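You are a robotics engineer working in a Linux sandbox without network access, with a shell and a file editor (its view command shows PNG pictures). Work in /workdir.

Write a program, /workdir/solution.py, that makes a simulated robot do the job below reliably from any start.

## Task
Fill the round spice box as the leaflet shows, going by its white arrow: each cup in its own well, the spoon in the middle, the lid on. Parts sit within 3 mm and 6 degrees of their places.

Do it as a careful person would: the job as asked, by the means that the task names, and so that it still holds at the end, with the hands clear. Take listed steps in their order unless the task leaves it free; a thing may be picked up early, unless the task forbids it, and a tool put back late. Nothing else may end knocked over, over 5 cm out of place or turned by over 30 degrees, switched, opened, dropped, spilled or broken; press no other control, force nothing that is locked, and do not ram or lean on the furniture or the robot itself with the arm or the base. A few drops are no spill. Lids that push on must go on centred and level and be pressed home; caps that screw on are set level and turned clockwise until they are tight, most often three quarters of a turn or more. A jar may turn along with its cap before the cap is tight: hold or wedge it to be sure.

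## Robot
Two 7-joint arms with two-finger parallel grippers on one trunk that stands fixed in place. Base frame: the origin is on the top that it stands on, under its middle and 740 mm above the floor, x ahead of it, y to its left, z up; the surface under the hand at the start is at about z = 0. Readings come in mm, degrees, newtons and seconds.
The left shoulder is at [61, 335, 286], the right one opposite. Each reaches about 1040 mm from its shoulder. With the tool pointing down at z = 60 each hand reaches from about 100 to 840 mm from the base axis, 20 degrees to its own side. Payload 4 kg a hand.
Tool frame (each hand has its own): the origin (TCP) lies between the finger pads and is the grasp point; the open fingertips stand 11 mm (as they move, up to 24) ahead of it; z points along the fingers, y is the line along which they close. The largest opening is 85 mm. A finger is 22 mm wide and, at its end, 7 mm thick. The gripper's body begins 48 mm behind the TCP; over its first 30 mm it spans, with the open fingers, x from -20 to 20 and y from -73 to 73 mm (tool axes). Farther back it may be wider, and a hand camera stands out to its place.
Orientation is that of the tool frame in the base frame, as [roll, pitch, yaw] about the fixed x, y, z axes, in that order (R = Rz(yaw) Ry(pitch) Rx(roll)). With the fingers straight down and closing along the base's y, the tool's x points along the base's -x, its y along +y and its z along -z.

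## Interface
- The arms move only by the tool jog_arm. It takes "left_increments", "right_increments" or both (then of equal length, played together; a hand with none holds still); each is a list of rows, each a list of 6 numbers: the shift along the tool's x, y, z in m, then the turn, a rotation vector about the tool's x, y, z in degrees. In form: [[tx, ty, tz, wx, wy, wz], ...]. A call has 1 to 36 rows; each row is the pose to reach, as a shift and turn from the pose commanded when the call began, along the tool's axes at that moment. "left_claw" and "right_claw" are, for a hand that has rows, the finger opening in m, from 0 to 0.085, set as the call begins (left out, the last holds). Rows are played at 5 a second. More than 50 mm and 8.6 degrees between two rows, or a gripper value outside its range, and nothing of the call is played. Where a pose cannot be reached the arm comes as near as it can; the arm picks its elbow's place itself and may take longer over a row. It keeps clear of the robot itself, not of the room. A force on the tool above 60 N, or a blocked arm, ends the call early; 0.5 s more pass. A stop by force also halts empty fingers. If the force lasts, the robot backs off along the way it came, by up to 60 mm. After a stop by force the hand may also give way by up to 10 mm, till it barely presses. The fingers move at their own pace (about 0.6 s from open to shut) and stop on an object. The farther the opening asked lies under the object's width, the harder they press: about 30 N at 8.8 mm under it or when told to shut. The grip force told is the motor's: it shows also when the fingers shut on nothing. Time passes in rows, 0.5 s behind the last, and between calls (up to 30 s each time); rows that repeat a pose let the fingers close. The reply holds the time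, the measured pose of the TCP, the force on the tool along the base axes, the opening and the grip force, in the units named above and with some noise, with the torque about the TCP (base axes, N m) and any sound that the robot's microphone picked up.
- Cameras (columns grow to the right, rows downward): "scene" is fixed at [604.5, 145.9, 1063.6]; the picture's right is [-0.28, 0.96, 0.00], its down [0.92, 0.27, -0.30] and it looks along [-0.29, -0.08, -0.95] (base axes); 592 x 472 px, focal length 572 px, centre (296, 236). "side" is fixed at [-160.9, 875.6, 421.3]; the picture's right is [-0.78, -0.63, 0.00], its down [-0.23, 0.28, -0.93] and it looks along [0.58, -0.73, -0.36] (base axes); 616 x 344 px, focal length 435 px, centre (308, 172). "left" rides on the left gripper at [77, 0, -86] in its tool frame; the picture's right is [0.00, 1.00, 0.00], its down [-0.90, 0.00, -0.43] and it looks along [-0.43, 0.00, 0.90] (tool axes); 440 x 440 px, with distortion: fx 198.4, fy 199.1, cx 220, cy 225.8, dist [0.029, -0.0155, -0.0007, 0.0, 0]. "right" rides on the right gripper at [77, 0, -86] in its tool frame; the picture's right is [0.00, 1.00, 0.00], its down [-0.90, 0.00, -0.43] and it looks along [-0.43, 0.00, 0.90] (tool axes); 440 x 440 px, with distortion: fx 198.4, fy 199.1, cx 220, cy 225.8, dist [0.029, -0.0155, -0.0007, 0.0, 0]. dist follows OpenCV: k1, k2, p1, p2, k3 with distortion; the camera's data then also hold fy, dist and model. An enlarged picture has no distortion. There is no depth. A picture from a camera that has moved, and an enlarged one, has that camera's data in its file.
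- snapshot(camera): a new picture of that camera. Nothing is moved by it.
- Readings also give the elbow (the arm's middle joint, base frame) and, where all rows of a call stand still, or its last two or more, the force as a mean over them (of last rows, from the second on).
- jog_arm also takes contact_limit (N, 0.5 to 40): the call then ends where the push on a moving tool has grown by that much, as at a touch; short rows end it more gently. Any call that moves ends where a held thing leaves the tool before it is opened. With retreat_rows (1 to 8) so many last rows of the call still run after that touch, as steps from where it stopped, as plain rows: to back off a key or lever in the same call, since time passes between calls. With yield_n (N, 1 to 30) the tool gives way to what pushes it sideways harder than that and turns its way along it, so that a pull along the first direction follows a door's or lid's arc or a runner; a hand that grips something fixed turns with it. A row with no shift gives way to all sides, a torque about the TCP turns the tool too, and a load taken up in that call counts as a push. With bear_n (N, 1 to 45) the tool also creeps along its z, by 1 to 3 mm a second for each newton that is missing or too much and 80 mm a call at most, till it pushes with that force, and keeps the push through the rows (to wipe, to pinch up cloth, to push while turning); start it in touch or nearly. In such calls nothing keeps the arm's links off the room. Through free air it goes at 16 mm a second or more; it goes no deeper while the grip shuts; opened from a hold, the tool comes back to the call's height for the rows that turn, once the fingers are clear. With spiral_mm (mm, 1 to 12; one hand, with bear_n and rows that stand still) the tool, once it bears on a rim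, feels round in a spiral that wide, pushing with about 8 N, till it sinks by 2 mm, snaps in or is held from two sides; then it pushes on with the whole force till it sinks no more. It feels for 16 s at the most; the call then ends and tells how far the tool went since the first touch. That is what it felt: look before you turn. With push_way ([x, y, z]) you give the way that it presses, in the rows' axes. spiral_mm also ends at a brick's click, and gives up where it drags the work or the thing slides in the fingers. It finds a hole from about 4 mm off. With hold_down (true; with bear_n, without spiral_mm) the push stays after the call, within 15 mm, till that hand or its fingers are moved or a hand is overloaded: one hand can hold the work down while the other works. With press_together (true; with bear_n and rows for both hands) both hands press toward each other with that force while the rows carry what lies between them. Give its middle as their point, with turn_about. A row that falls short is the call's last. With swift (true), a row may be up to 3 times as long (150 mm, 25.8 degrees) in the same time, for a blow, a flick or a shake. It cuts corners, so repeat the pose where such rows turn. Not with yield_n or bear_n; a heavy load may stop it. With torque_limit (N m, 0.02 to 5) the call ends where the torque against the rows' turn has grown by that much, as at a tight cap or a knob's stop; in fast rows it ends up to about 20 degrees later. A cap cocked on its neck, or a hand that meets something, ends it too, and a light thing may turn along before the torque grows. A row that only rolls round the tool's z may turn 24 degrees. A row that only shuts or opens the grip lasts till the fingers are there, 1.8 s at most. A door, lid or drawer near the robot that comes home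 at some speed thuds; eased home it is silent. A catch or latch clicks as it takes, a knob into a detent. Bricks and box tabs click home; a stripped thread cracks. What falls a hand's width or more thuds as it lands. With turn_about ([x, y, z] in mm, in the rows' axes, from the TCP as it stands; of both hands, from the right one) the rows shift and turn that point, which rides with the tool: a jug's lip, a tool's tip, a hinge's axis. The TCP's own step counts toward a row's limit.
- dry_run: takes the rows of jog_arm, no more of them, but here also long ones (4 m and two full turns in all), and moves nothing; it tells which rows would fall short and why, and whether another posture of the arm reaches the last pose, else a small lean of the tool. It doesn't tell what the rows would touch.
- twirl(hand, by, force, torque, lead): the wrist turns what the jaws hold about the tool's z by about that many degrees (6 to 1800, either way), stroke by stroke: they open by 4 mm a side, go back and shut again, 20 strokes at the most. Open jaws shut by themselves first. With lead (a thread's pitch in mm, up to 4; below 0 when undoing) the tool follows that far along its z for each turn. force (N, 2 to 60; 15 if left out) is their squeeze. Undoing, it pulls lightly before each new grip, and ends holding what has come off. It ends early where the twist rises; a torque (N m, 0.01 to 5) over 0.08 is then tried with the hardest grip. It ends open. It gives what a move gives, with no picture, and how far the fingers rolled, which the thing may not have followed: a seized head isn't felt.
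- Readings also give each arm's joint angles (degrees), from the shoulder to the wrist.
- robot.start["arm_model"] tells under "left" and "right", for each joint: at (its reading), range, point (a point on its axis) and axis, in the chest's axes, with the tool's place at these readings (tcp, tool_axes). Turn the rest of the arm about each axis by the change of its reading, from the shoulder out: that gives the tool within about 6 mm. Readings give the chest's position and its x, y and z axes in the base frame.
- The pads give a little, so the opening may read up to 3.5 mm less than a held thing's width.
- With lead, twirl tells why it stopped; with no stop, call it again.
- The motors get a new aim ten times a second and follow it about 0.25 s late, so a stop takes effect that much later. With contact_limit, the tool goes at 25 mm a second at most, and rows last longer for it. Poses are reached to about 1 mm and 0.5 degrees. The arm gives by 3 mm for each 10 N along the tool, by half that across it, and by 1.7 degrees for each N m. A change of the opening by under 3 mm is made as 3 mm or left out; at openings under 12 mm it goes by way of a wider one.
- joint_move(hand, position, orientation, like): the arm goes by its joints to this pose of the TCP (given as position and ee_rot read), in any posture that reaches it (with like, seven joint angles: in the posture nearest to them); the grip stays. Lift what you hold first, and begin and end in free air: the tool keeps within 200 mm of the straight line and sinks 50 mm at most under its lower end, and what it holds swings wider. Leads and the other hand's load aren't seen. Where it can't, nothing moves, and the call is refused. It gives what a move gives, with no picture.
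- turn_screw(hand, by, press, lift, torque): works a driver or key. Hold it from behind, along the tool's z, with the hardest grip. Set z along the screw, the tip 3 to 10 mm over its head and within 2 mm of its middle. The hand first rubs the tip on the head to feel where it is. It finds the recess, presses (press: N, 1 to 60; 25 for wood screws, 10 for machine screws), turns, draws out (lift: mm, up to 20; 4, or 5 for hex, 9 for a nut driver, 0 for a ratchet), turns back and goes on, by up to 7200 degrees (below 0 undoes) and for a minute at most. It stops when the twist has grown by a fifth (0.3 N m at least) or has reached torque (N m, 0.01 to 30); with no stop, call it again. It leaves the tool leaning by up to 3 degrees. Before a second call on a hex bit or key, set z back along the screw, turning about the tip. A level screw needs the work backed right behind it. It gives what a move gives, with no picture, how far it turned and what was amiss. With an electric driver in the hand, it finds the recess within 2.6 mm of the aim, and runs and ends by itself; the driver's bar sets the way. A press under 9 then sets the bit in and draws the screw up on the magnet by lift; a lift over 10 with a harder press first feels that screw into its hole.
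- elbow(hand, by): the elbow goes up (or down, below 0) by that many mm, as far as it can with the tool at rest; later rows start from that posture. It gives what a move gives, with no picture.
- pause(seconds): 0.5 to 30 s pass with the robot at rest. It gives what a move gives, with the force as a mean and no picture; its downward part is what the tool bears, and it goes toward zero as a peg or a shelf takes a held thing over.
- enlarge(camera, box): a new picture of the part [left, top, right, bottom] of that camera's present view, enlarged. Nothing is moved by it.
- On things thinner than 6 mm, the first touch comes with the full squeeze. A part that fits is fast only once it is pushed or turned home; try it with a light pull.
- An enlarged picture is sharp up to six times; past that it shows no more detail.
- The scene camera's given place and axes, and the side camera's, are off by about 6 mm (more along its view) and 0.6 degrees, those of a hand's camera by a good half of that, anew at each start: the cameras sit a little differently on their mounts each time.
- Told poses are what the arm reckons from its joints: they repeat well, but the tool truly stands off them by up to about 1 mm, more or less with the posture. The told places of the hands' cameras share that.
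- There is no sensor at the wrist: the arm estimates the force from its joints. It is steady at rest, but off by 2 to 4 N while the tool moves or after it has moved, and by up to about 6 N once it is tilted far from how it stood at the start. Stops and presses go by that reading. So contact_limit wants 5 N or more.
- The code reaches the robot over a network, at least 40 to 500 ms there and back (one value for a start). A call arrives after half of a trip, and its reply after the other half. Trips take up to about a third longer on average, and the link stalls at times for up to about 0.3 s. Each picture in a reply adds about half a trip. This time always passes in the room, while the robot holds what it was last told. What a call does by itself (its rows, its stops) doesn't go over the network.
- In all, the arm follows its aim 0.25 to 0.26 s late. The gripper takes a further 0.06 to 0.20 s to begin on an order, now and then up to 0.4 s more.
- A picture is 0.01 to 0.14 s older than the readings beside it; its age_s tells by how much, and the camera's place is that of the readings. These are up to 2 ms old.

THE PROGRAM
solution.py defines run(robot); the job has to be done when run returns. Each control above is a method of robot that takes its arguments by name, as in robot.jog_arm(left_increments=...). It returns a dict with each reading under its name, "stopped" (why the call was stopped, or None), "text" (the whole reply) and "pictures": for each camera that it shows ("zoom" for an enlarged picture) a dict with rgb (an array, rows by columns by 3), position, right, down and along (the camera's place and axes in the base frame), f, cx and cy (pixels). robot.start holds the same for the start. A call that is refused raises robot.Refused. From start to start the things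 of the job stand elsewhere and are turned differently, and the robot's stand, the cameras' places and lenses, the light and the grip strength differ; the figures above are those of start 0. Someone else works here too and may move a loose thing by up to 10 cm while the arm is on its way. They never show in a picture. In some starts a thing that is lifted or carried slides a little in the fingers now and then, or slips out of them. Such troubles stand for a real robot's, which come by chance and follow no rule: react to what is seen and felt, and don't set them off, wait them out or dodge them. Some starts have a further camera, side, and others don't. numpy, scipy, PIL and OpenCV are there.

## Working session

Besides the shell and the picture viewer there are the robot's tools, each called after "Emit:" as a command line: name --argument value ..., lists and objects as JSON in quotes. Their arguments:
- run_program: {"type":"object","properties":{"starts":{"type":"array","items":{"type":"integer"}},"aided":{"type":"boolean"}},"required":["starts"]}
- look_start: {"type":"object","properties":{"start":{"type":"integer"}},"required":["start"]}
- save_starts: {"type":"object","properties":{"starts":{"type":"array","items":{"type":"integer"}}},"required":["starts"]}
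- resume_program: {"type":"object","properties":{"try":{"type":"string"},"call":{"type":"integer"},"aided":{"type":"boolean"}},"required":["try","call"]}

Start 0 reads:
clock: 0.0
left_position: [425.2, 522.1, 329.6]
left_ee_rot: [179.9, 0.1, -180.0]
left_wrist_force: [0.0, 0.0, 0.0]
left_moment: [0.0, 0.0, 0.0]
left_width: 85.2
left_gripper_force: 0.1
left_joint angles: [6.2, 16.7, 46.5, 87.1, -12.2, 81.3, -139.2]
left_elbow: [186.0, 324.0, 687.2]
right_position: [376.4, -3.6, 346.7]
right_ee_rot: [-180.0, 0.0, -180.0]
right_wrist_force: [0.0, 0.0, 0.0]
right_moment: [0.0, 0.0, 0.0]
right_width: 85.2
right_gripper_force: 0.0
right_joint angles: [46.0, 19.6, 0.4, 75.1, -0.1, 85.3, 134.4]
right_elbow: [162.1, -232.1, 682.0]
chest position: [-0.1, 0.1, 285.8]
chest axes: [[1.0, 0.0, 0.0], [0.0, 1.0, 0.0], [0.0, 0.0, 1.0]]
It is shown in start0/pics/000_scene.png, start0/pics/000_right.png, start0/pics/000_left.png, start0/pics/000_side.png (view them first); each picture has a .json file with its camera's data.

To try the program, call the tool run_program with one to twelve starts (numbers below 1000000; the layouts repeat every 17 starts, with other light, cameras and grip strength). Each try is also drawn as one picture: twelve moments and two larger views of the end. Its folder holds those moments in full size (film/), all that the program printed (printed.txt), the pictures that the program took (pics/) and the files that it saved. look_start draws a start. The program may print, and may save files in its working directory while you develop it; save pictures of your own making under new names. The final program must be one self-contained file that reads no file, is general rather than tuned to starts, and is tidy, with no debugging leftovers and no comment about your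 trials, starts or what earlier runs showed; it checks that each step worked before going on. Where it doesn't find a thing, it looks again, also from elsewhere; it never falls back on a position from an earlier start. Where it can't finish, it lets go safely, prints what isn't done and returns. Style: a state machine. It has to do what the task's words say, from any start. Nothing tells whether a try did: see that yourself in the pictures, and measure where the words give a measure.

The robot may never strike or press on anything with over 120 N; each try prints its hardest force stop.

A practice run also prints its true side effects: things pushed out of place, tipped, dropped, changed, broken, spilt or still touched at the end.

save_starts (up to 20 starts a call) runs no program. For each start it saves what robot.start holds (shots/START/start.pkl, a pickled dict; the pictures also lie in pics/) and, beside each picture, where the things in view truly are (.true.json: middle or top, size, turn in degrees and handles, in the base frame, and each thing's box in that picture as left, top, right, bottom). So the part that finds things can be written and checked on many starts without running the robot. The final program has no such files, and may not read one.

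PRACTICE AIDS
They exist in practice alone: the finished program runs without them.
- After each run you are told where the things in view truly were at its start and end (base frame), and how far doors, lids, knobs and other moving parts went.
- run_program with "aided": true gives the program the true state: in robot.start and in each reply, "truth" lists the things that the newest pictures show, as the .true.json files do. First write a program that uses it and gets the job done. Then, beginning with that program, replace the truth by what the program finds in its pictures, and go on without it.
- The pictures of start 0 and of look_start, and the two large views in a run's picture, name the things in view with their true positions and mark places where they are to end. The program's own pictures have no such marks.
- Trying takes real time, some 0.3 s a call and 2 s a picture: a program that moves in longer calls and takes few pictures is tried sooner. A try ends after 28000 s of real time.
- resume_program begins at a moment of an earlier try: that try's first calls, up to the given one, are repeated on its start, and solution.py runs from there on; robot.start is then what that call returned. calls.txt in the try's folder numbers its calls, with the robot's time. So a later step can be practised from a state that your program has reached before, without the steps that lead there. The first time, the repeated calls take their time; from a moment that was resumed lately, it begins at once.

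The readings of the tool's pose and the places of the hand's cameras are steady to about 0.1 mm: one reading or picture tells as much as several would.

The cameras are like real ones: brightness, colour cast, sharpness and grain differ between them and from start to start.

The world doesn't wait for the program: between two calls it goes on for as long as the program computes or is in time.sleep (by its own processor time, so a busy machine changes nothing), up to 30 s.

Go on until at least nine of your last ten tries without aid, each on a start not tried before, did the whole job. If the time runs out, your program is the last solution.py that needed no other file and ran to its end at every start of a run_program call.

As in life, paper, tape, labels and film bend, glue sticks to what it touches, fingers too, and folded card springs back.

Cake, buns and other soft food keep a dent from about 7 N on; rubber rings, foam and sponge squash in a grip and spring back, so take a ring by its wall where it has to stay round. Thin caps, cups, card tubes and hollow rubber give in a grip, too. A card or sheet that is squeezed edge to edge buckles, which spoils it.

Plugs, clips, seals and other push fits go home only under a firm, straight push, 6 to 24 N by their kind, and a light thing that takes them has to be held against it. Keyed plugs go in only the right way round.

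```bash
cd /workdir; ls -laR . | head -60; cat start0/pics/*.json; python3 -c "import sys, numpy, scipy, cv2; print(sys.version, numpy.__version__, scipy.__version__, cv2.__version__)"; nproc; free -g
```

```text
.:
total 16
drwxr-xr-x  4 agent agent 4096 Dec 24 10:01 .
drwxr-xr-x 22 root  root  4096 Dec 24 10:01 ..
drwxr-xr-x  2 agent agent 4096 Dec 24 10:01 pics
drwxr-xr-x  3 agent agent 4096 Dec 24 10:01 start0

./pics:
total 8
drwxr-xr-x 2 agent agent 4096 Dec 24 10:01 .
drwxr-xr-x 4 agent agent 4096 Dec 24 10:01 ..

./start0:
total 12
drwxr-xr-x 3 agent agent 4096 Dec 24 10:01 .
drwxr-xr-x 4 agent agent 4096 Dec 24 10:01 ..
drwxr-xr-x 2 agent agent 4096 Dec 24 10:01 pics

./start0/pics:
total 1332
drwxr-xr-x 2 agent agent   4096 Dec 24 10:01 .
drwxr-xr-x 3 agent agent   4096 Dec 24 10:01 ..
-rw-r--r-- 1 agent agent    264 Jan  1  1970 000_left.json
-rw-r--r-- 1 agent agent 268989 Jan  1  1970 000_left.png
-rw-r--r-- 1 agent agent    267 Jan  1  1970 000_right.json
-rw-r--r-- 1 agent agent 316505 Jan  1  1970 000_right.png
-rw-r--r-- 1 agent agent    196 Jan  1  1970 000_scene.json
-rw-r--r-- 1 agent agent 398857 Jan  1  1970 000_scene.png
-rw-r--r-- 1 agent agent    196 Jan  1  1970 000_side.json
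-rw-r--r-- 1 agent agent 347781 Jan  1  1970 000_side.png
{"position": [348.7, 521.6, 415.8], "right": [0.0004, 1.0, 0.0002], "down": [0.9022, -0.0004, 0.4311], "along": [0.4311, 0.0, -0.9022], "f": 198.4, "cx": 220.0, "cy": 225.8, "fy": 199.1, "dist": [0.029, -0.0155, -0.0007, 0.0, 0], "model": "radial", "age_s": 0.114}{"position": [299.4, -4.1, 433.0], "right": [0.0013, 1.0, -0.0005], "down": [0.9029, -0.0009, 0.4298], "along": [0.4298, -0.001, -0.9029], "f": 198.4, "cx": 220.0, "cy": 225.8, "fy": 199.1, "dist": [0.029, -0.0155, -0.0007, 0.0, 0], "model": "radial", "age_s": 0.087}{"position": [604.5, 145.9, 1063.6], "right": [-0.2839, 0.9589, 0.0], "down": [0.9151, 0.2709, -0.2985], "along": [-0.2863, -0.0847, -0.9544], "f": 572.4, "cx": 296.0, "cy": 236.0, "age_s": 0.095}{"position": [-160.9, 875.6, 421.3], "right": [-0.7786, -0.6275, 0.0], "down": [-0.2272, 0.282, -0.9321], "along": [0.5849, -0.7258, -0.3621], "f": 434.9, "cx": 308.0, "cy": 172.0, "age_s": 0.105}3.13.15 (main, Aug  5 2026, 12:25:43) [GCC 15.3.0] 2.3.5 1.16.1 4.12.0
2
               total        used        free      shared  buff/cache   available
Mem:               3           0           3           0           0           3
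Swap:              0           0           0
```

View /workdir/start0/pics/000_scene.png

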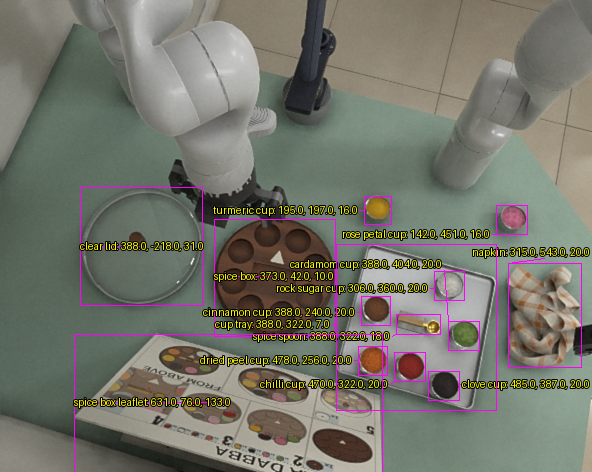

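View /workdir/start0/pics/000_right.png

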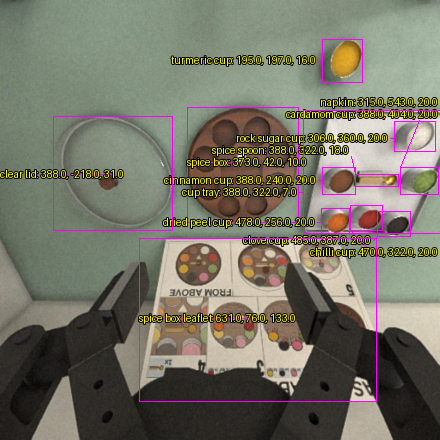

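View /workdir/start0/pics/000_left.png

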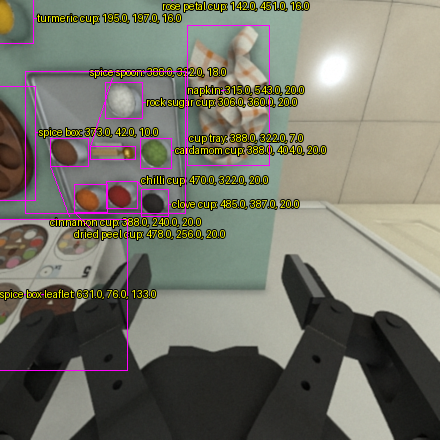

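View /workdir/start0/pics/000_side.png

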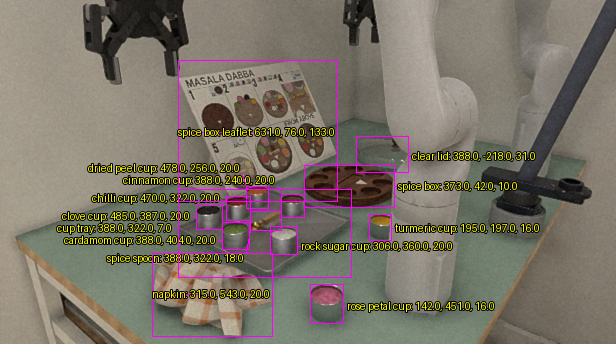

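Emit:
save_starts --starts '[0,1,2,3,4,5,6,7,8,9,10,11,12,13,14,15,16]'

```text
shots/0: start.pkl, pics/000_scene.true.json, pics/000_right.true.json, pics/000_left.true.json, pics/000_side.true.json
shots/1: start.pkl, pics/000_scene.true.json, pics/000_right.true.json, pics/000_left.true.json, pics/000_side.true.json
shots/2: start.pkl, pics/000_scene.true.json, pics/000_right.true.json, pics/000_left.true.json, pics/000_side.true.json
shots/3: start.pkl, pics/000_scene.true.json, pics/000_right.true.json, pics/000_left.true.json, pics/000_side.true.json
shots/4: start.pkl, pics/000_scene.true.json, pics/000_right.true.json, pics/000_left.true.json, pics/000_side.true.json
shots/5: start.pkl, pics/000_scene.true.json, pics/000_right.true.json, pics/000_left.true.json, pics/000_side.true.json
shots/6: start.pkl, pics/000_scene.true.json, pics/000_right.true.json, pics/000_left.true.json, pics/000_side.true.json
shots/7: start.pkl, pics/000_scene.true.json, pics/000_right.true.json, pics/000_left.true.json, pics/000_side.true.json
shots/8: start.pkl, pics/000_scene.true.json, pics/000_right.true.json, pics/000_left.true.json, pics/000_side.true.json
shots/9: start.pkl, pics/000_scene.true.json, pics/000_right.true.json, pics/000_left.true.json, pics/000_side.true.json
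shots/10: start.pkl, pics/000_scene.true.json, pics/000_right.true.json, pics/000_left.true.json, pics/000_side.true.json
shots/11: start.pkl, pics/000_scene.true.json, pics/000_right.true.json, pics/000_left.true.json, pics/000_side.true.json
shots/12: start.pkl, pics/000_scene.true.json, pics/000_right.true.json, pics/000_left.true.json, pics/000_side.true.json
shots/13: start.pkl, pics/000_scene.true.json, pics/000_right.true.json, pics/000_left.true.json, pics/000_side.true.json
shots/14: start.pkl, pics/000_scene.true.json, pics/000_right.true.json, pics/000_left.true.json, pics/000_side.true.json
shots/15: start.pkl, pics/000_scene.true.json, pics/000_right.true.json, pics/000_left.true.json, pics/000_side.true.json
shots/16: start.pkl, pics/000_scene.true.json, pics/000_right.true.json, pics/000_left.true.json, pics/000_side.true.json
```

```bash
cd /workdir; ls -la shots/0 shots/0/pics; cat shots/0/pics/000_scene.true.json; python3 -c "
import pickle
d=pickle.load(open('shots/0/start.pkl','rb'))
for k,v in d.items():
    if k=='pictures':
        for c,p in v.items():
            print(c,{a:(b if a!='rgb' else b.shape) for a,b in p.items()})
    else: print(k,repr(v))
"
```

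```text
shots/0:
total 2592
drwxr-xr-x  3 agent agent    4096 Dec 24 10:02 .
drwxr-xr-x 19 agent agent    4096 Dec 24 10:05 ..
drwxr-xr-x  2 agent agent    4096 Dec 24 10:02 pics
-rw-r--r--  1 agent agent 2640779 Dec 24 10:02 start.pkl

shots/0/pics:
total 1328
drwxr-xr-x 2 agent agent   4096 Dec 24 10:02 .
drwxr-xr-x 3 agent agent   4096 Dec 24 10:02 ..
-rw-r--r-- 1 agent agent    264 Jan  1  1970 000_left.json
-rw-r--r-- 1 agent agent 255808 Jan  1  1970 000_left.png
-rw-r--r-- 1 agent agent   2473 Jan  1  1970 000_left.true.json
-rw-r--r-- 1 agent agent    267 Jan  1  1970 000_right.json
-rw-r--r-- 1 agent agent 313810 Jan  1  1970 000_right.png
-rw-r--r-- 1 agent agent   2484 Jan  1  1970 000_right.true.json
-rw-r--r-- 1 agent agent    196 Jan  1  1970 000_scene.json
-rw-r--r-- 1 agent agent 394156 Jan  1  1970 000_scene.png
-rw-r--r-- 1 agent agent   2514 Jan  1  1970 000_scene.true.json
-rw-r--r-- 1 agent agent    196 Jan  1  1970 000_side.json
-rw-r--r-- 1 agent agent 347747 Jan  1  1970 000_side.png
-rw-r--r-- 1 agent agent   2515 Jan  1  1970 000_side.true.json
{"time_s": 0.0, "things": [{"name": "spice box", "centre": [373.0, 42.0, 10.0], "size": [228.0, 228.0, 20.0], "yaw": -86.0, "tilt": 0, "foot_top_z": [0.0, 20.0], "box": [214, 219, 335, 336]}, {"name": "turmeric cup", "centre": [195.0, 197.0, 16.0], "size": [48.0, 48.0, 32.0], "yaw": 13.0, "tilt": 0, "foot_top_z": [0.0, 32.0], "box": [364, 196, 391, 224]}, {"name": "clove cup", "centre": [485.0, 387.0, 20.0], "size": [48.0, 48.0, 32.0], "yaw": 96.0, "tilt": 0, "foot_top_z": [4.0, 36.0], "box": [428, 371, 459, 400]}, {"name": "rose petal cup", "centre": [142.0, 451.0, 16.0], "size": [48.0, 48.0, 32.0], "yaw": 94.0, "tilt": 0, "foot_top_z": [0.0, 32.0], "box": [496, 205, 527, 234]}, {"name": "cardamom cup",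 "centre": [388.0, 404.0, 20.0], "size": [48.0, 48.0, 32.0], "yaw": -90.0, "tilt": 0, "foot_top_z": [4.0, 36.0], "box": [448, 321, 479, 350]}, {"name": "chilli cup", "centre": [470.0, 322.0, 20.0], "size": [48.0, 48.0, 32.0], "yaw": -90.0, "tilt": 0, "foot_top_z": [4.0, 36.0], "box": [394, 352, 425, 381]}, {"name": "rock sugar cup", "centre": [306.0, 360.0, 20.0], "size": [48.0, 48.0, 32.0], "yaw": -74.0, "tilt": 0, "foot_top_z": [4.0, 36.0], "box": [434, 271, 464, 300]}, {"name": "cinnamon cup", "centre": [388.0, 240.0, 20.0], "size": [48.0, 48.0, 32.0], "yaw": -90.0, "tilt": 0, "foot_top_z": [4.0, 36.0], "box": [361, 296, 390, 325]}, {"name": "dried peel cup", "centre": [478.0, 256.0, 20.0], "size": [48.0, 48.0, 32.0], "yaw": -104.0, "tilt": 0, "foot_top_z": [4.0, 36.0], "box": [358, 346, 387, 375]}, {"name": "spice spoon", "centre": [388.0, 322.0, 18.0], "size": [80.0, 24.0, 13.0], "yaw": -90.0, "tilt": 0, "foot_top_z": [11.0, 24.0], "box": [396, 314, 440, 334]}, {"name": "clear lid", "centre": [388.0, -218.0, 31.0], "size": [225.0, 225.0, 61.0], "yaw": -90.0, "tilt": 0, "foot_top_z": [0.0, 61.0], "box": [80, 187, 202, 305]}, {"name": "napkin", "centre": [315.0, 543.0, 20.0], "corners": [[207.0, 574.0, 6.0], [218.0, 487.0, 3.0], [400.0, 496.0, 2.0], [390.0, 574.0, 44.0]], "top_z": 69.0, "own_corners": [[324.0, 557.0, 1.0], [218.0, 487.0, 3.0], [215.0, 583.0, 8.0], [319.0, 518.0, 54.0]], "lies_open": 0.19, "box": [508, 263, 581, 367]}, {"name": "spice box leaflet", "centre": [631.0, 76.0, 133.0], "size": [420.0, 193.0, 265.0], "yaw": -89.0, "tilt": 0, "foot_top_z": [0.0, 265.0], "box": [74, 334, 382, 472]}, {"name": "cup tray", "centre": [388.0, 322.0, 7.0], "size": [250.0, 250.0, 14.0], "yaw": -90.0, "tilt": 0, "foot_top_z": [0.0, 14.0], "box": [336, 244, 496, 410]}]}stopped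 None
text 'clock: 0.0\nleft_position: [425.2, 522.1, 329.6]\nleft_ee_rot: [179.9, 0.1, -180.0]\nleft_wrist_force: [0.0, 0.0, 0.0]\nleft_moment: [0.0, 0.0, 0.0]\nleft_width: 85.2\nleft_gripper_force: 0.1\nleft_joint angles: [6.2, 16.7, 46.5, 87.1, -12.2, 81.3, -139.2]\nleft_elbow: [186.0, 324.0, 687.2]\nright_position: [376.4, -3.6, 346.7]\nright_ee_rot: [-180.0, 0.0, -180.0]\nright_wrist_force: [0.0, 0.0, 0.0]\nright_moment: [0.0, 0.0, 0.0]\nright_width: 85.2\nright_gripper_force: 0.0\nright_joint angles: [46.0, 19.6, 0.4, 75.1, -0.1, 85.3, 134.4]\nright_elbow: [162.1, -232.1, 682.0]\nchest position: [-0.1, 0.1, 285.8]\nchest axes: [[1.0, 0.0, 0.0], [0.0, 1.0, 0.0], [0.0, 0.0, 1.0]]'
clock 0.0
left_position [425.2, 522.1, 329.6]
left_ee_rot [179.9, 0.1, -180.0]
left_wrist_force [0.0, 0.0, 0.0]
left_moment [0.0, 0.0, 0.0]
left_width 85.2
left_gripper_force 0.1
left_joint angles [6.2, 16.7, 46.5, 87.1, -12.2, 81.3, -139.2]
left_elbow [186.0, 324.0, 687.2]
right_position [376.4, -3.6, 346.7]
right_ee_rot [-180.0, 0.0, -180.0]
right_wrist_force [0.0, 0.0, 0.0]
right_moment [0.0, 0.0, 0.0]
right_width 85.2
right_gripper_force 0.0
right_joint angles [46.0, 19.6, 0.4, 75.1, -0.1, 85.3, 134.4]
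right_elbow [162.1, -232.1, 682.0]
chest position [-0.1, 0.1, 285.8]
chest axes [[1.0, 0.0, 0.0], [0.0, 1.0, 0.0], [0.0, 0.0, 1.0]]
scene {'position': array([ 604.5,  145.9, 1063.6]), 'right': array([-0.2839,  0.9589,  0.    ]), 'down': array([ 0.9151,  0.2709, -0.2985]), 'along': array([-0.2863, -0.0847, -0.9544]), 'f': 572.4, 'cx': 296.0, 'cy': 236.0, 'age_s': 0.095, 'rgb': (472, 592, 3)}
right {'position': array([299.4,  -4.1, 433. ]), 'right': array([ 1.3e-03,  1.0e+00, -5.0e-04]), 'down': array([ 9.029e-01, -9.000e-04,  4.298e-01]), 'along': array([ 0.4298, -0.001 , -0.9029]), 'f': 198.4, 'cx': 220.0, 'cy': 225.8, 'fy': 199.1, 'dist': array([ 0.029 , -0.0155, -0.0007,  0.    ,  0.    ]), 'model': 'radial', 'age_s': 0.087, 'rgb': (440, 440, 3)}
left {'position': array([348.7, 521.6, 415.8]), 'right': array([4.e-04, 1.e+00, 2.e-04]), 'down': array([ 9.022e-01, -4.000e-04,  4.311e-01]), 'along': array([ 0.4311,  0.    , -0.9022]), 'f': 198.4, 'cx': 220.0, 'cy': 225.8, 'fy': 199.1, 'dist': array([ 0.029 , -0.0155, -0.0007,  0.    ,  0.    ]), 'model': 'radial', 'age_s': 0.114, 'rgb': (440, 440, 3)}
side {'position': array([-160.9,  875.6,  421.3]), 'right': array([-0.7786, -0.6275,  0.    ]), 'down': array([-0.2272,  0.282 , -0.9321]), 'along': array([ 0.5849, -0.7258, -0.3621]), 'f': 434.9, 'cx': 308.0, 'cy': 172.0, 'age_s': 0.105, 'rgb': (344, 616, 3)}
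arm_model {'left': {'at': [6.24, 16.74, 46.48, 87.08, -12.2, 81.33, -139.15], 'range': [[-175.0, 175.0], [-126.0, 126.0], [-175.0, 175.0], [2.0, 145.0], [-175.0, 175.0], [-117.0, 117.0], [-175.0, 175.0]], 'point': [[60.0, 330.0, -128.3], [60.6, 335.3, 0.0], [121.5, 335.1, 201.5], [185.7, 323.7, 401.6], [345.5, 453.6, 369.2], [424.8, 522.0, 353.4], [425.2, 522.0, 185.9]], 'axis': [[0.0, 0.0, -1.0], [0.1086, 0.9941, 0.0], [0.2863, -0.0313, 0.9576], [-0.6154, 0.76, 0.2088], [0.748, 0.6467, -0.1492], [-0.654, 0.7565, -0.0001], [0.0013, 0.001, -1.0]], 'slides': [False, False, False, False, False, False, False], 'tcp': [425.3, 522.2, 43.9], 'tool_axes': [[-1.0, 0.0, -0.0013], [0.0, 1.0, 0.001], [0.0013, 0.001, -1.0]]}, 'right': {'at': [45.98, 19.61, 0.38, 75.12, -0.15, 85.27, 134.36], 'range': [[-175.0, 175.0], [-126.0, 126.0], [-175.0, 175.0], [2.0, 145.0], [-175.0, 175.0], [-117.0, 117.0], [-175.0, 175.0]], 'point': [[60.0, -330.0, -128.3], [63.9, -333.7, 0.0], [117.5, -287.4, 198.2], [162.0, -232.2, 396.4], [302.8, -79.3, 379.2], [376.5, -3.7, 370.4], [376.4, -3.6, 203.0]], 'axis': [[0.0, 0.0, 1.0], [-0.719, 0.695, 0.0], [-0.2332, -0.2413, -0.942], [-0.7146, 0.6995, -0.0022], [-0.6972, -0.7121, 0.0825], [-0.7145, 0.6996, 0.0003], [0.0003, -0.0002, 1.0]], 'slides': [False, False, False, False, False, False, False], 'tcp': [376.3, -3.6, 60.9], 'tool_axes': [[-1.0, 0.0007, 0.0003], [0.0007, 1.0, 0.0002], [-0.0003, 0.0002, -1.0]]}}
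```

```bash
cd /workdir; mkdir -p dev; cat > dev/mont.py <<'E'
import sys, cv2, numpy as np
def mont(files, cols, out, scale=1.0, labels=None):
    ims=[cv2.imread(f) if isinstance(f,str) else f for f in files]
    ims=[cv2.resize(i,None,fx=scale,fy=scale,interpolation=cv2.INTER_AREA if scale<1 else cv2.INTER_CUBIC) if scale!=1 else i for i in ims]
    h=max(i.shape[0] for i in ims); w=max(i.shape[1] for i in ims)
    rows=(len(ims)+cols-1)//cols
    M=np.zeros((rows*h,cols*w,3),np.uint8)
    for k,i in enumerate(ims):
        r,c=divmod(k,cols); M[r*h:r*h+i.shape[0],c*w:c*w+i.shape[1]]=i
        t=labels[k] if labels else (files[k][-32:] if isinstance(files[k],str) else str(k))
        cv2.putText(M,str(t),(c*w+3,r*h+14),cv2.FONT_HERSHEY_SIMPLEX,0.45,(0,255,255),1)
    cv2.imwrite(out,M)
if __name__=='__main__':
    mont(sys.argv[4:],int(sys.argv[1]),sys.argv[3],float(sys.argv[2]))
E
python3 dev/mont.py 3 1 dev/m1.png shots/{0,1,2,3,4,5,6,7,8}/pics/000_scene.png
python3 dev/mont.py 3 1 dev/m2.png shots/{9,10,11,12,13,14,15,16}/pics/000_scene.png
python3 - <<'E'
import json,pickle
for s in range(17):
    t=json.load(open(f'shots/{s}/pics/000_scene.true.json'))['things']
    d=pickle.load(open(f'shots/{s}/start.pkl','rb'))
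    print('==',s,d['left_position'],d['right_position'],d['left_ee_rot'],d['right_ee_rot'],d['chest position'],d['pictures']['scene']['position'], list(d['pictures']))
    print('; '.join(f"{x['name'].replace(' cup','')} {[int(v) for v in x['centre']]} {x.get('yaw')}"+('' if 'cup' in x['name'][-4:] else f" {x.get('size')}") for x in t))
E
```

```text
== 0 [425.2, 522.1, 329.6] [376.4, -3.6, 346.7] [179.9, 0.1, -180.0] [-180.0, 0.0, -180.0] [-0.1, 0.1, 285.8] [ 604.5  145.9 1063.6] ['scene', 'right', 'left', 'side']
spice box [373, 42, 10] -86.0 [228.0, 228.0, 20.0]; turmeric [195, 197, 16] 13.0; clove [485, 387, 20] 96.0; rose petal [142, 451, 16] 94.0; cardamom [388, 404, 20] -90.0; chilli [470, 322, 20] -90.0; rock sugar [306, 360, 20] -74.0; cinnamon [388, 240, 20] -90.0; dried peel [478, 256, 20] -104.0; spice spoon [388, 322, 18] -90.0 [80.0, 24.0, 13.0]; clear lid [388, -218, 31] -90.0 [225.0, 225.0, 61.0]; napkin [315, 543, 20] None None; spice box leaflet [631, 76, 133] -89.0 [420.0, 193.0, 265.0]; cup tray [388, 322, 7] -90.0 [250.0, 250.0, 14.0]
== 1 [449.5, 436.8, 335.6] [376.3, 15.9, 329.2] [-180.0, 0.1, -180.0] [180.0, 0.0, 180.0] [0.1, 0.1, 285.7] [  -2.6  -25.1 1016.5] ['scene', 'right', 'left', 'side']
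spice box [365, 45, 10] -89.0 [228.0, 228.0, 20.0]; turmeric [306, 240, 20] -90.0; clove [470, 404, 20] -90.0; rose petal [207, 388, 16] -82.0; cardamom [388, 404, 20] -90.0; chilli [470, 322, 20] -90.0; rock sugar [333, 336, 20] 75.0; cinnamon [388, 240, 20] -90.0; dried peel [470, 240, 20] -90.0; spice spoon [388, 322, 18] -90.0 [80.0, 24.0, 13.0]; clear lid [376, -209, 31] -93.0 [225.0, 225.0, 61.0]; spice box leaflet [620, 52, 133] -90.0 [420.0, 193.0, 265.0]; cup tray [388, 322, 7] -90.0 [250.0, 250.0, 14.0]; napkin [315, 543, 20] None None
== 2 [457.6, 292.3, 327.5] [448.6, -99.5, 257.7] [180.0, -0.1, -179.9] [-180.0, 0.0, 180.0] [-0.1, 0.1, 285.8] [   7.6  -50.2 1048.8] ['scene', 'right', 'left', 'side']
spice box [348, -49, 10] -96.0 [228.0, 228.0, 20.0]; turmeric [116, 227, 16] 167.0; clove [470, 304, 20] -90.0; rose petal [196, 335, 16] -81.0; cardamom [399, 319, 20] 128.0; chilli [470, 222, 20] -90.0; rock sugar [306, 222, 20] -90.0; cinnamon [388, 140, 20] -90.0; dried peel [459, 149, 20] 2.0; spice spoon [388, 222, 18] -90.0 [80.0, 24.0, 13.0]; clear lid [378, -313, 31] -95.0 [225.0, 225.0, 61.0]; spice box leaflet [625, -66, 133] -89.0 [420.0, 193.0, 265.0]; cup tray [388, 222, 7] -90.0 [250.0, 250.0, 14.0]; napkin [315, 443, 20] None None
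== 3 [393.6, 238.7, 345.5] [440.5, -131.9, 268.5] [-179.9, 0.1, -179.9] [-180.0, 0.0, -180.0] [-0.1, -0.1, 285.8] [  -4.7   83.7 1046.3] ['scene', 'right', 'left', 'side']
spice box [356, -60, 10] -90.0 [228.0, 228.0, 20.0]; turmeric [294, 140, 20] -114.0; clove [470, 304, 20] -90.0; rose petal [171, 363, 16] 0.0; cardamom [356, 310, 20] 161.0; chilli [442, 238, 20] 76.0; rock sugar [306, 222, 20] -90.0; cinnamon [388, 140, 20] -90.0; dried peel [470, 140, 20] -90.0; spice spoon [388, 222, 18] -90.0 [80.0, 24.0, 13.0]; clear lid [390, -309, 31] -92.0 [225.0, 225.0, 61.0]; spice box leaflet [634, -24, 133] -90.0 [420.0, 193.0, 265.0]; cup tray [388, 222, 7] -90.0 [250.0, 250.0, 14.0]; napkin [315, 443, 20] None None
== 4 [442.1, 316.5, 253.0] [451.0, -92.1, 285.3] [180.0, 0.0, -179.9] [179.9, 0.1, -179.9] [-0.0, 0.1, 285.7] [ 314.    20.6 1075.3] ['scene', 'right', 'left', 'side']
spice box [372, -49, 10] -95.0 [228.0, 228.0, 20.0]; turmeric [138, 134, 16] -60.0; clove [470, 304, 20] -90.0; rose petal [164, 254, 16] -98.0; cardamom [405, 304, 20] -94.0; chilli [470, 222, 20] -90.0; rock sugar [312, 195, 20] -103.0; cinnamon [388, 140, 20] -90.0; dried peel [470, 140, 20] -90.0; spice spoon [388, 222, 18] -90.0 [80.0, 24.0, 13.0]; clear lid [371, -311, 31] -95.0 [225.0, 225.0, 61.0]; spice box leaflet [620, -48, 133] -90.0 [420.0, 193.0, 265.0]; cup tray [388, 222, 7] -90.0 [250.0, 250.0, 14.0]; napkin [315, 443, 20] None None
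== 5 [508.1, 388.2, 341.3] [440.7, -130.9, 276.9] [180.0, 0.0, -180.0] [180.0, 0.0, 180.0] [-0.1, 0.0, 285.7] [ -65.6   52.3 1048.5] ['scene', 'right', 'left', 'side']
spice box [377, -49, 10] -88.0 [228.0, 228.0, 20.0]; turmeric [170, 120, 16] -54.0; clove [470, 304, 20] -90.0; rose petal [177, 315, 16] 73.0; cardamom [388, 304, 20] -90.0; chilli [439, 230, 20] -90.0; rock sugar [306, 222, 20] -90.0; cinnamon [400, 132, 20] 148.0; dried peel [470, 140, 20] -90.0; spice spoon [388, 222, 18] -90.0 [80.0, 24.0, 13.0]; clear lid [359, -317, 31] -87.0 [225.0, 225.0, 61.0]; spice box leaflet [620, -48, 133] -90.0 [420.0, 193.0, 265.0]; napkin [315, 443, 20] None None; cup tray [388, 222, 7] -90.0 [250.0, 250.0, 14.0]
== 6 [425.9, 172.6, 322.8] [474.1, -266.5, 324.2] [180.0, 0.0, -180.0] [179.9, 0.0, 179.8] [0.0, -0.0, 285.8] [ -18.5 -140.7 1072.1] ['scene', 'right', 'left', 'side']
spice box [374, -144, 10] -49.0 [228.0, 228.0, 20.0]; turmeric [-16, -101, 16] 115.0; clove [188, 194, 20] -45.0; rose petal [-106, 14, 16] -35.0; cardamom [130, 136, 20] -45.0; chilli [247, 148, 20] -28.0; rock sugar [130, 20, 20] -45.0; cinnamon [246, 20, 20] -45.0; dried peel [304, 78, 20] -45.0; spice spoon [188, 78, 18] -45.0 [80.0, 24.0, 13.0]; clear lid [570, -304, 31] -45.0 [225.0, 225.0, 61.0]; spice box leaflet [543, 51, 133] -45.0 [420.0, 193.0, 265.0]; cup tray [188, 78, 7] -45.0 [250.0, 250.0, 14.0]
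== 7 [465.8, 279.5, 270.7] [372.0, -55.8, 301.8] [-179.9, 0.0, -180.0] [-180.0, 0.0, 180.0] [-0.0, 0.1, 285.8] [ 155.   115.3 1083.6] ['scene', 'right', 'left', 'side']
spice box [374, -53, 10] -97.0 [228.0, 228.0, 20.0]; turmeric [306, 140, 20] -90.0; clove [470, 304, 20] -90.0; rose petal [177, 357, 16] -173.0; cardamom [388, 304, 20] -90.0; chilli [470, 222, 20] -90.0; rock sugar [298, 270, 20] -150.0; cinnamon [404, 125, 20] -11.0; dried peel [470, 140, 20] -90.0; spice spoon [388, 222, 18] -90.0 [80.0, 24.0, 13.0]; clear lid [386, -316, 31] -88.0 [225.0, 225.0, 61.0]; cup tray [388, 222, 7] -90.0 [250.0, 250.0, 14.0]; napkin [315, 443, 20] None None; spice box leaflet [632, -29, 133] -90.0 [420.0, 193.0, 265.0]
== 8 [510.1, 331.3, 285.9] [455.4, -64.1, 263.6] [180.0, 0.0, 180.0] [180.0, 0.0, -180.0] [0.3, -0.1, 285.8] [ -42.2 -128.8 1016.3] ['scene', 'right', 'left', 'side']
spice box [357, -75, 10] -90.0 [228.0, 228.0, 20.0]; turmeric [153, 259, 16] -34.0; clove [465, 316, 20] -91.0; rose petal [301, 318, 20] -91.0; cardamom [383, 317, 20] -91.0; chilli [464, 234, 20] -91.0; rock sugar [300, 236, 20] -91.0; cinnamon [381, 139, 20] -144.0; dried peel [463, 152, 20] -91.0; spice spoon [382, 235, 18] -91.0 [80.0, 24.0, 13.0]; clear lid [388, -318, 31] -90.0 [225.0, 225.0, 61.0]; spice box leaflet [631, -33, 133] -91.0 [420.0, 193.0, 265.0]; cup tray [382, 235, 7] -91.0 [250.0, 250.0, 14.0]; napkin [315, 443, 20] None None
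== 9 [461.5, 286.4, 336.2] [443.9, -123.5, 265.7] [-179.7, 0.0, -179.6] [179.8, 0.1, 180.0] [-0.1, 0.1, 285.7] [  18.6  160.9 1030.6] ['scene', 'right', 'left', 'side']
spice box [303, -107, 10] -86.0 [228.0, 228.0, 20.0]; turmeric [36, 199, 16] 86.0; clove [416, 248, 20] -91.0; rose petal [175, 254, 16] -133.0; cardamom [352, 246, 20] 3.0; chilli [414, 166, 20] -91.0; rock sugar [274, 160, 20] 146.0; cinnamon [331, 85, 20] -91.0; dried peel [421, 67, 20] -162.0; spice spoon [332, 167, 18] -91.0 [80.0, 24.0, 13.0]; clear lid [338, -368, 31] -90.0 [225.0, 225.0, 61.0]; spice box leaflet [575, -84, 133] -90.0 [420.0, 193.0, 265.0]; cup tray [332, 167, 7] -91.0 [250.0, 250.0, 14.0]; napkin [265, 393, 20] None None
== 10 [442.4, 124.8, 309.9] [430.4, -162.0, 270.4] [180.0, 0.0, -179.9] [-179.9, 0.1, 180.0] [-0.0, 0.1, 286.0] [-2.0290e+02  6.0000e-01  1.3735e+03] ['scene', 'right', 'left', 'side']
spice box [302, -145, 10] -92.0 [228.0, 228.0, 20.0]; turmeric [256, 40, 20] -90.0; clove [420, 204, 20] -90.0; rose petal [162, 191, 16] -29.0; cardamom [339, 219, 20] -93.0; chilli [420, 122, 20] -90.0; rock sugar [177, 95, 16] -67.0; cinnamon [338, 40, 20] -90.0; dried peel [420, 40, 20] -90.0; spice spoon [338, 122, 18] -90.0 [80.0, 24.0, 13.0]; clear lid [324, -405, 31] -91.0 [225.0, 225.0, 61.0]; spice box leaflet [570, -148, 133] -90.0 [420.0, 193.0, 265.0]; cup tray [338, 122, 7] -90.0 [250.0, 250.0, 14.0]; napkin [265, 343, 20] None None
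== 11 [472.3, 585.6, 247.3] [376.3, 1.9, 262.4] [180.0, 0.0, -180.0] [179.9, -0.1, 179.9] [-0.1, 0.0, 285.7] [-207.9   54.2 1407.4] ['scene', 'right', 'left', 'side']
spice box [358, 58, 10] -86.0 [228.0, 228.0, 20.0]; turmeric [306, 240, 20] -90.0; clove [470, 404, 20] -90.0; rose petal [128, 455, 16] 115.0; cardamom [388, 404, 20] -90.0; chilli [470, 322, 20] -90.0; rock sugar [306, 372, 20] 176.0; cinnamon [388, 240, 20] -90.0; dried peel [470, 240, 20] -90.0; spice spoon [388, 322, 18] -90.0 [80.0, 24.0, 13.0]; clear lid [379, -212, 31] -81.0 [225.0, 225.0, 61.0]; napkin [315, 543, 20] None None; spice box leaflet [621, 35, 133] -90.0 [420.0, 193.0, 265.0]; cup tray [388, 322, 7] -90.0 [250.0, 250.0, 14.0]; letter p tile [536, 569, -159] -90.0 [15.0, 24.0, 24.0]; letter h tile [598, 569, -159] -90.0 [15.0, 24.0, 24.0]
== 12 [512.5, 361.2, 249.1] [451.7, -84.6, 312.3] [-180.0, 0.0, -179.9] [179.9, 0.0, -179.9] [0.1, -0.1, 285.8] [  43.4  -93.1 1110.5] ['scene', 'right', 'left', 'side']
spice box [374, -51, 10] -85.0 [228.0, 228.0, 20.0]; turmeric [212, 179, 16] -154.0; clove [470, 304, 20] -90.0; rose petal [306, 304, 20] -90.0; cardamom [388, 304, 20] -90.0; chilli [485, 209, 20] -161.0; rock sugar [174, 258, 16] -160.0; cinnamon [388, 140, 20] -90.0; dried peel [470, 140, 20] -90.0; spice spoon [388, 222, 18] -90.0 [80.0, 24.0, 13.0]; clear lid [394, -314, 31] -92.0 [225.0, 225.0, 61.0]; spice box leaflet [627, -59, 133] -89.0 [420.0, 193.0, 265.0]; cup tray [388, 222, 7] -90.0 [250.0, 250.0, 14.0]; napkin [315, 443, 20] None None
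== 13 [407.1, 471.8, 340.3] [459.7, -29.3, 250.6] [180.0, 0.0, -179.9] [-179.9, 0.0, 179.9] [0.0, 0.1, 285.8] [ -87.9   -7.  1041.8] ['scene', 'right', 'left', 'side']
spice box [318, -2, 10] -89.0 [228.0, 228.0, 20.0]; turmeric [256, 190, 20] -90.0; clove [420, 354, 20] -90.0; rose petal [256, 354, 20] -90.0; cardamom [338, 354, 20] -90.0; chilli [395, 287, 20] 105.0; rock sugar [269, 282, 20] 148.0; cinnamon [338, 190, 20] -90.0; dried peel [420, 190, 20] -90.0; spice spoon [338, 272, 18] -90.0 [80.0, 24.0, 13.0]; clear lid [319, -257, 31] -90.0 [225.0, 225.0, 61.0]; spice box leaflet [570, 2, 133] -90.0 [420.0, 193.0, 265.0]; napkin [265, 493, 20] None None; cup tray [338, 272, 7] -90.0 [250.0, 250.0, 14.0]
== 14 [432.9, 155.0, 295.6] [482.9, -249.5, 313.9] [180.0, 0.0, 180.0] [-180.0, 0.0, -179.9] [0.0, 0.1, 285.8] [ -10.4 -171.9 1136.9] ['scene', 'right', 'left', 'side']
spice box [383, -155, 10] -88.0 [228.0, 228.0, 20.0]; turmeric [306, 40, 20] -90.0; clove [470, 204, 20] -90.0; rose petal [168, 263, 16] -67.0; cardamom [407, 202, 20] -84.0; chilli [449, 128, 20] 24.0; rock sugar [85, 231, 16] 44.0; cinnamon [388, 40, 20] -90.0; dried peel [470, 40, 20] -90.0; spice spoon [388, 122, 18] -90.0 [80.0, 24.0, 13.0]; clear lid [371, -410, 31] -91.0 [225.0, 225.0, 61.0]; spice box leaflet [620, -148, 133] -90.0 [420.0, 193.0, 265.0]; cup tray [388, 122, 7] -90.0 [250.0, 250.0, 14.0]; napkin [315, 343, 20] None None
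== 15 [510.9, 363.3, 304.5] [454.3, -70.3, 252.1] [-179.9, 0.1, 179.9] [179.9, 0.1, -179.9] [-0.0, -0.1, 285.8] [ -29.2  -19.9 1099.9] ['scene', 'right', 'left', 'side']
spice box [355, -65, 10] -93.0 [228.0, 228.0, 20.0]; turmeric [212, 98, 16] -99.0; clove [474, 317, 20] 13.0; rose petal [302, 292, 20] -160.0; cardamom [388, 304, 20] -90.0; chilli [441, 240, 20] -89.0; rock sugar [176, 271, 16] 146.0; cinnamon [388, 140, 20] -90.0; dried peel [470, 140, 20] -90.0; spice spoon [388, 222, 18] -90.0 [80.0, 24.0, 13.0]; clear lid [388, -318, 31] -90.0 [225.0, 225.0, 61.0]; spice box leaflet [620, -48, 133] -90.0 [420.0, 193.0, 265.0]; napkin [315, 443, 20] None None; cup tray [388, 222, 7] -90.0 [250.0, 250.0, 14.0]
== 16 [492.8, 387.3, 299.3] [368.6, -77.7, 327.9] [-179.9, 0.0, -179.9] [179.9, 0.0, -179.9] [0.0, 0.1, 285.7] [ -67.9  -31.2 1050.3] ['scene', 'right', 'left', 'side']
spice box [351, -74, 10] -91.0 [228.0, 228.0, 20.0]; turmeric [306, 140, 20] -90.0; clove [470, 304, 20] -90.0; rose petal [179, 395, 16] 9.0; cardamom [348, 310, 20] -117.0; chilli [466, 233, 20] -171.0; rock sugar [306, 222, 20] -90.0; cinnamon [388, 140, 20] -90.0; dried peel [470, 140, 20] -90.0; spice spoon [388, 222, 18] -90.0 [80.0, 24.0, 13.0]; clear lid [388, -318, 31] -90.0 [225.0, 225.0, 61.0]; napkin [315, 443, 20] None None; spice box leaflet [620, -48, 133] -90.0 [420.0, 193.0, 265.0]; cup tray [388, 222, 7] -90.0 [250.0, 250.0, 14.0]
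```

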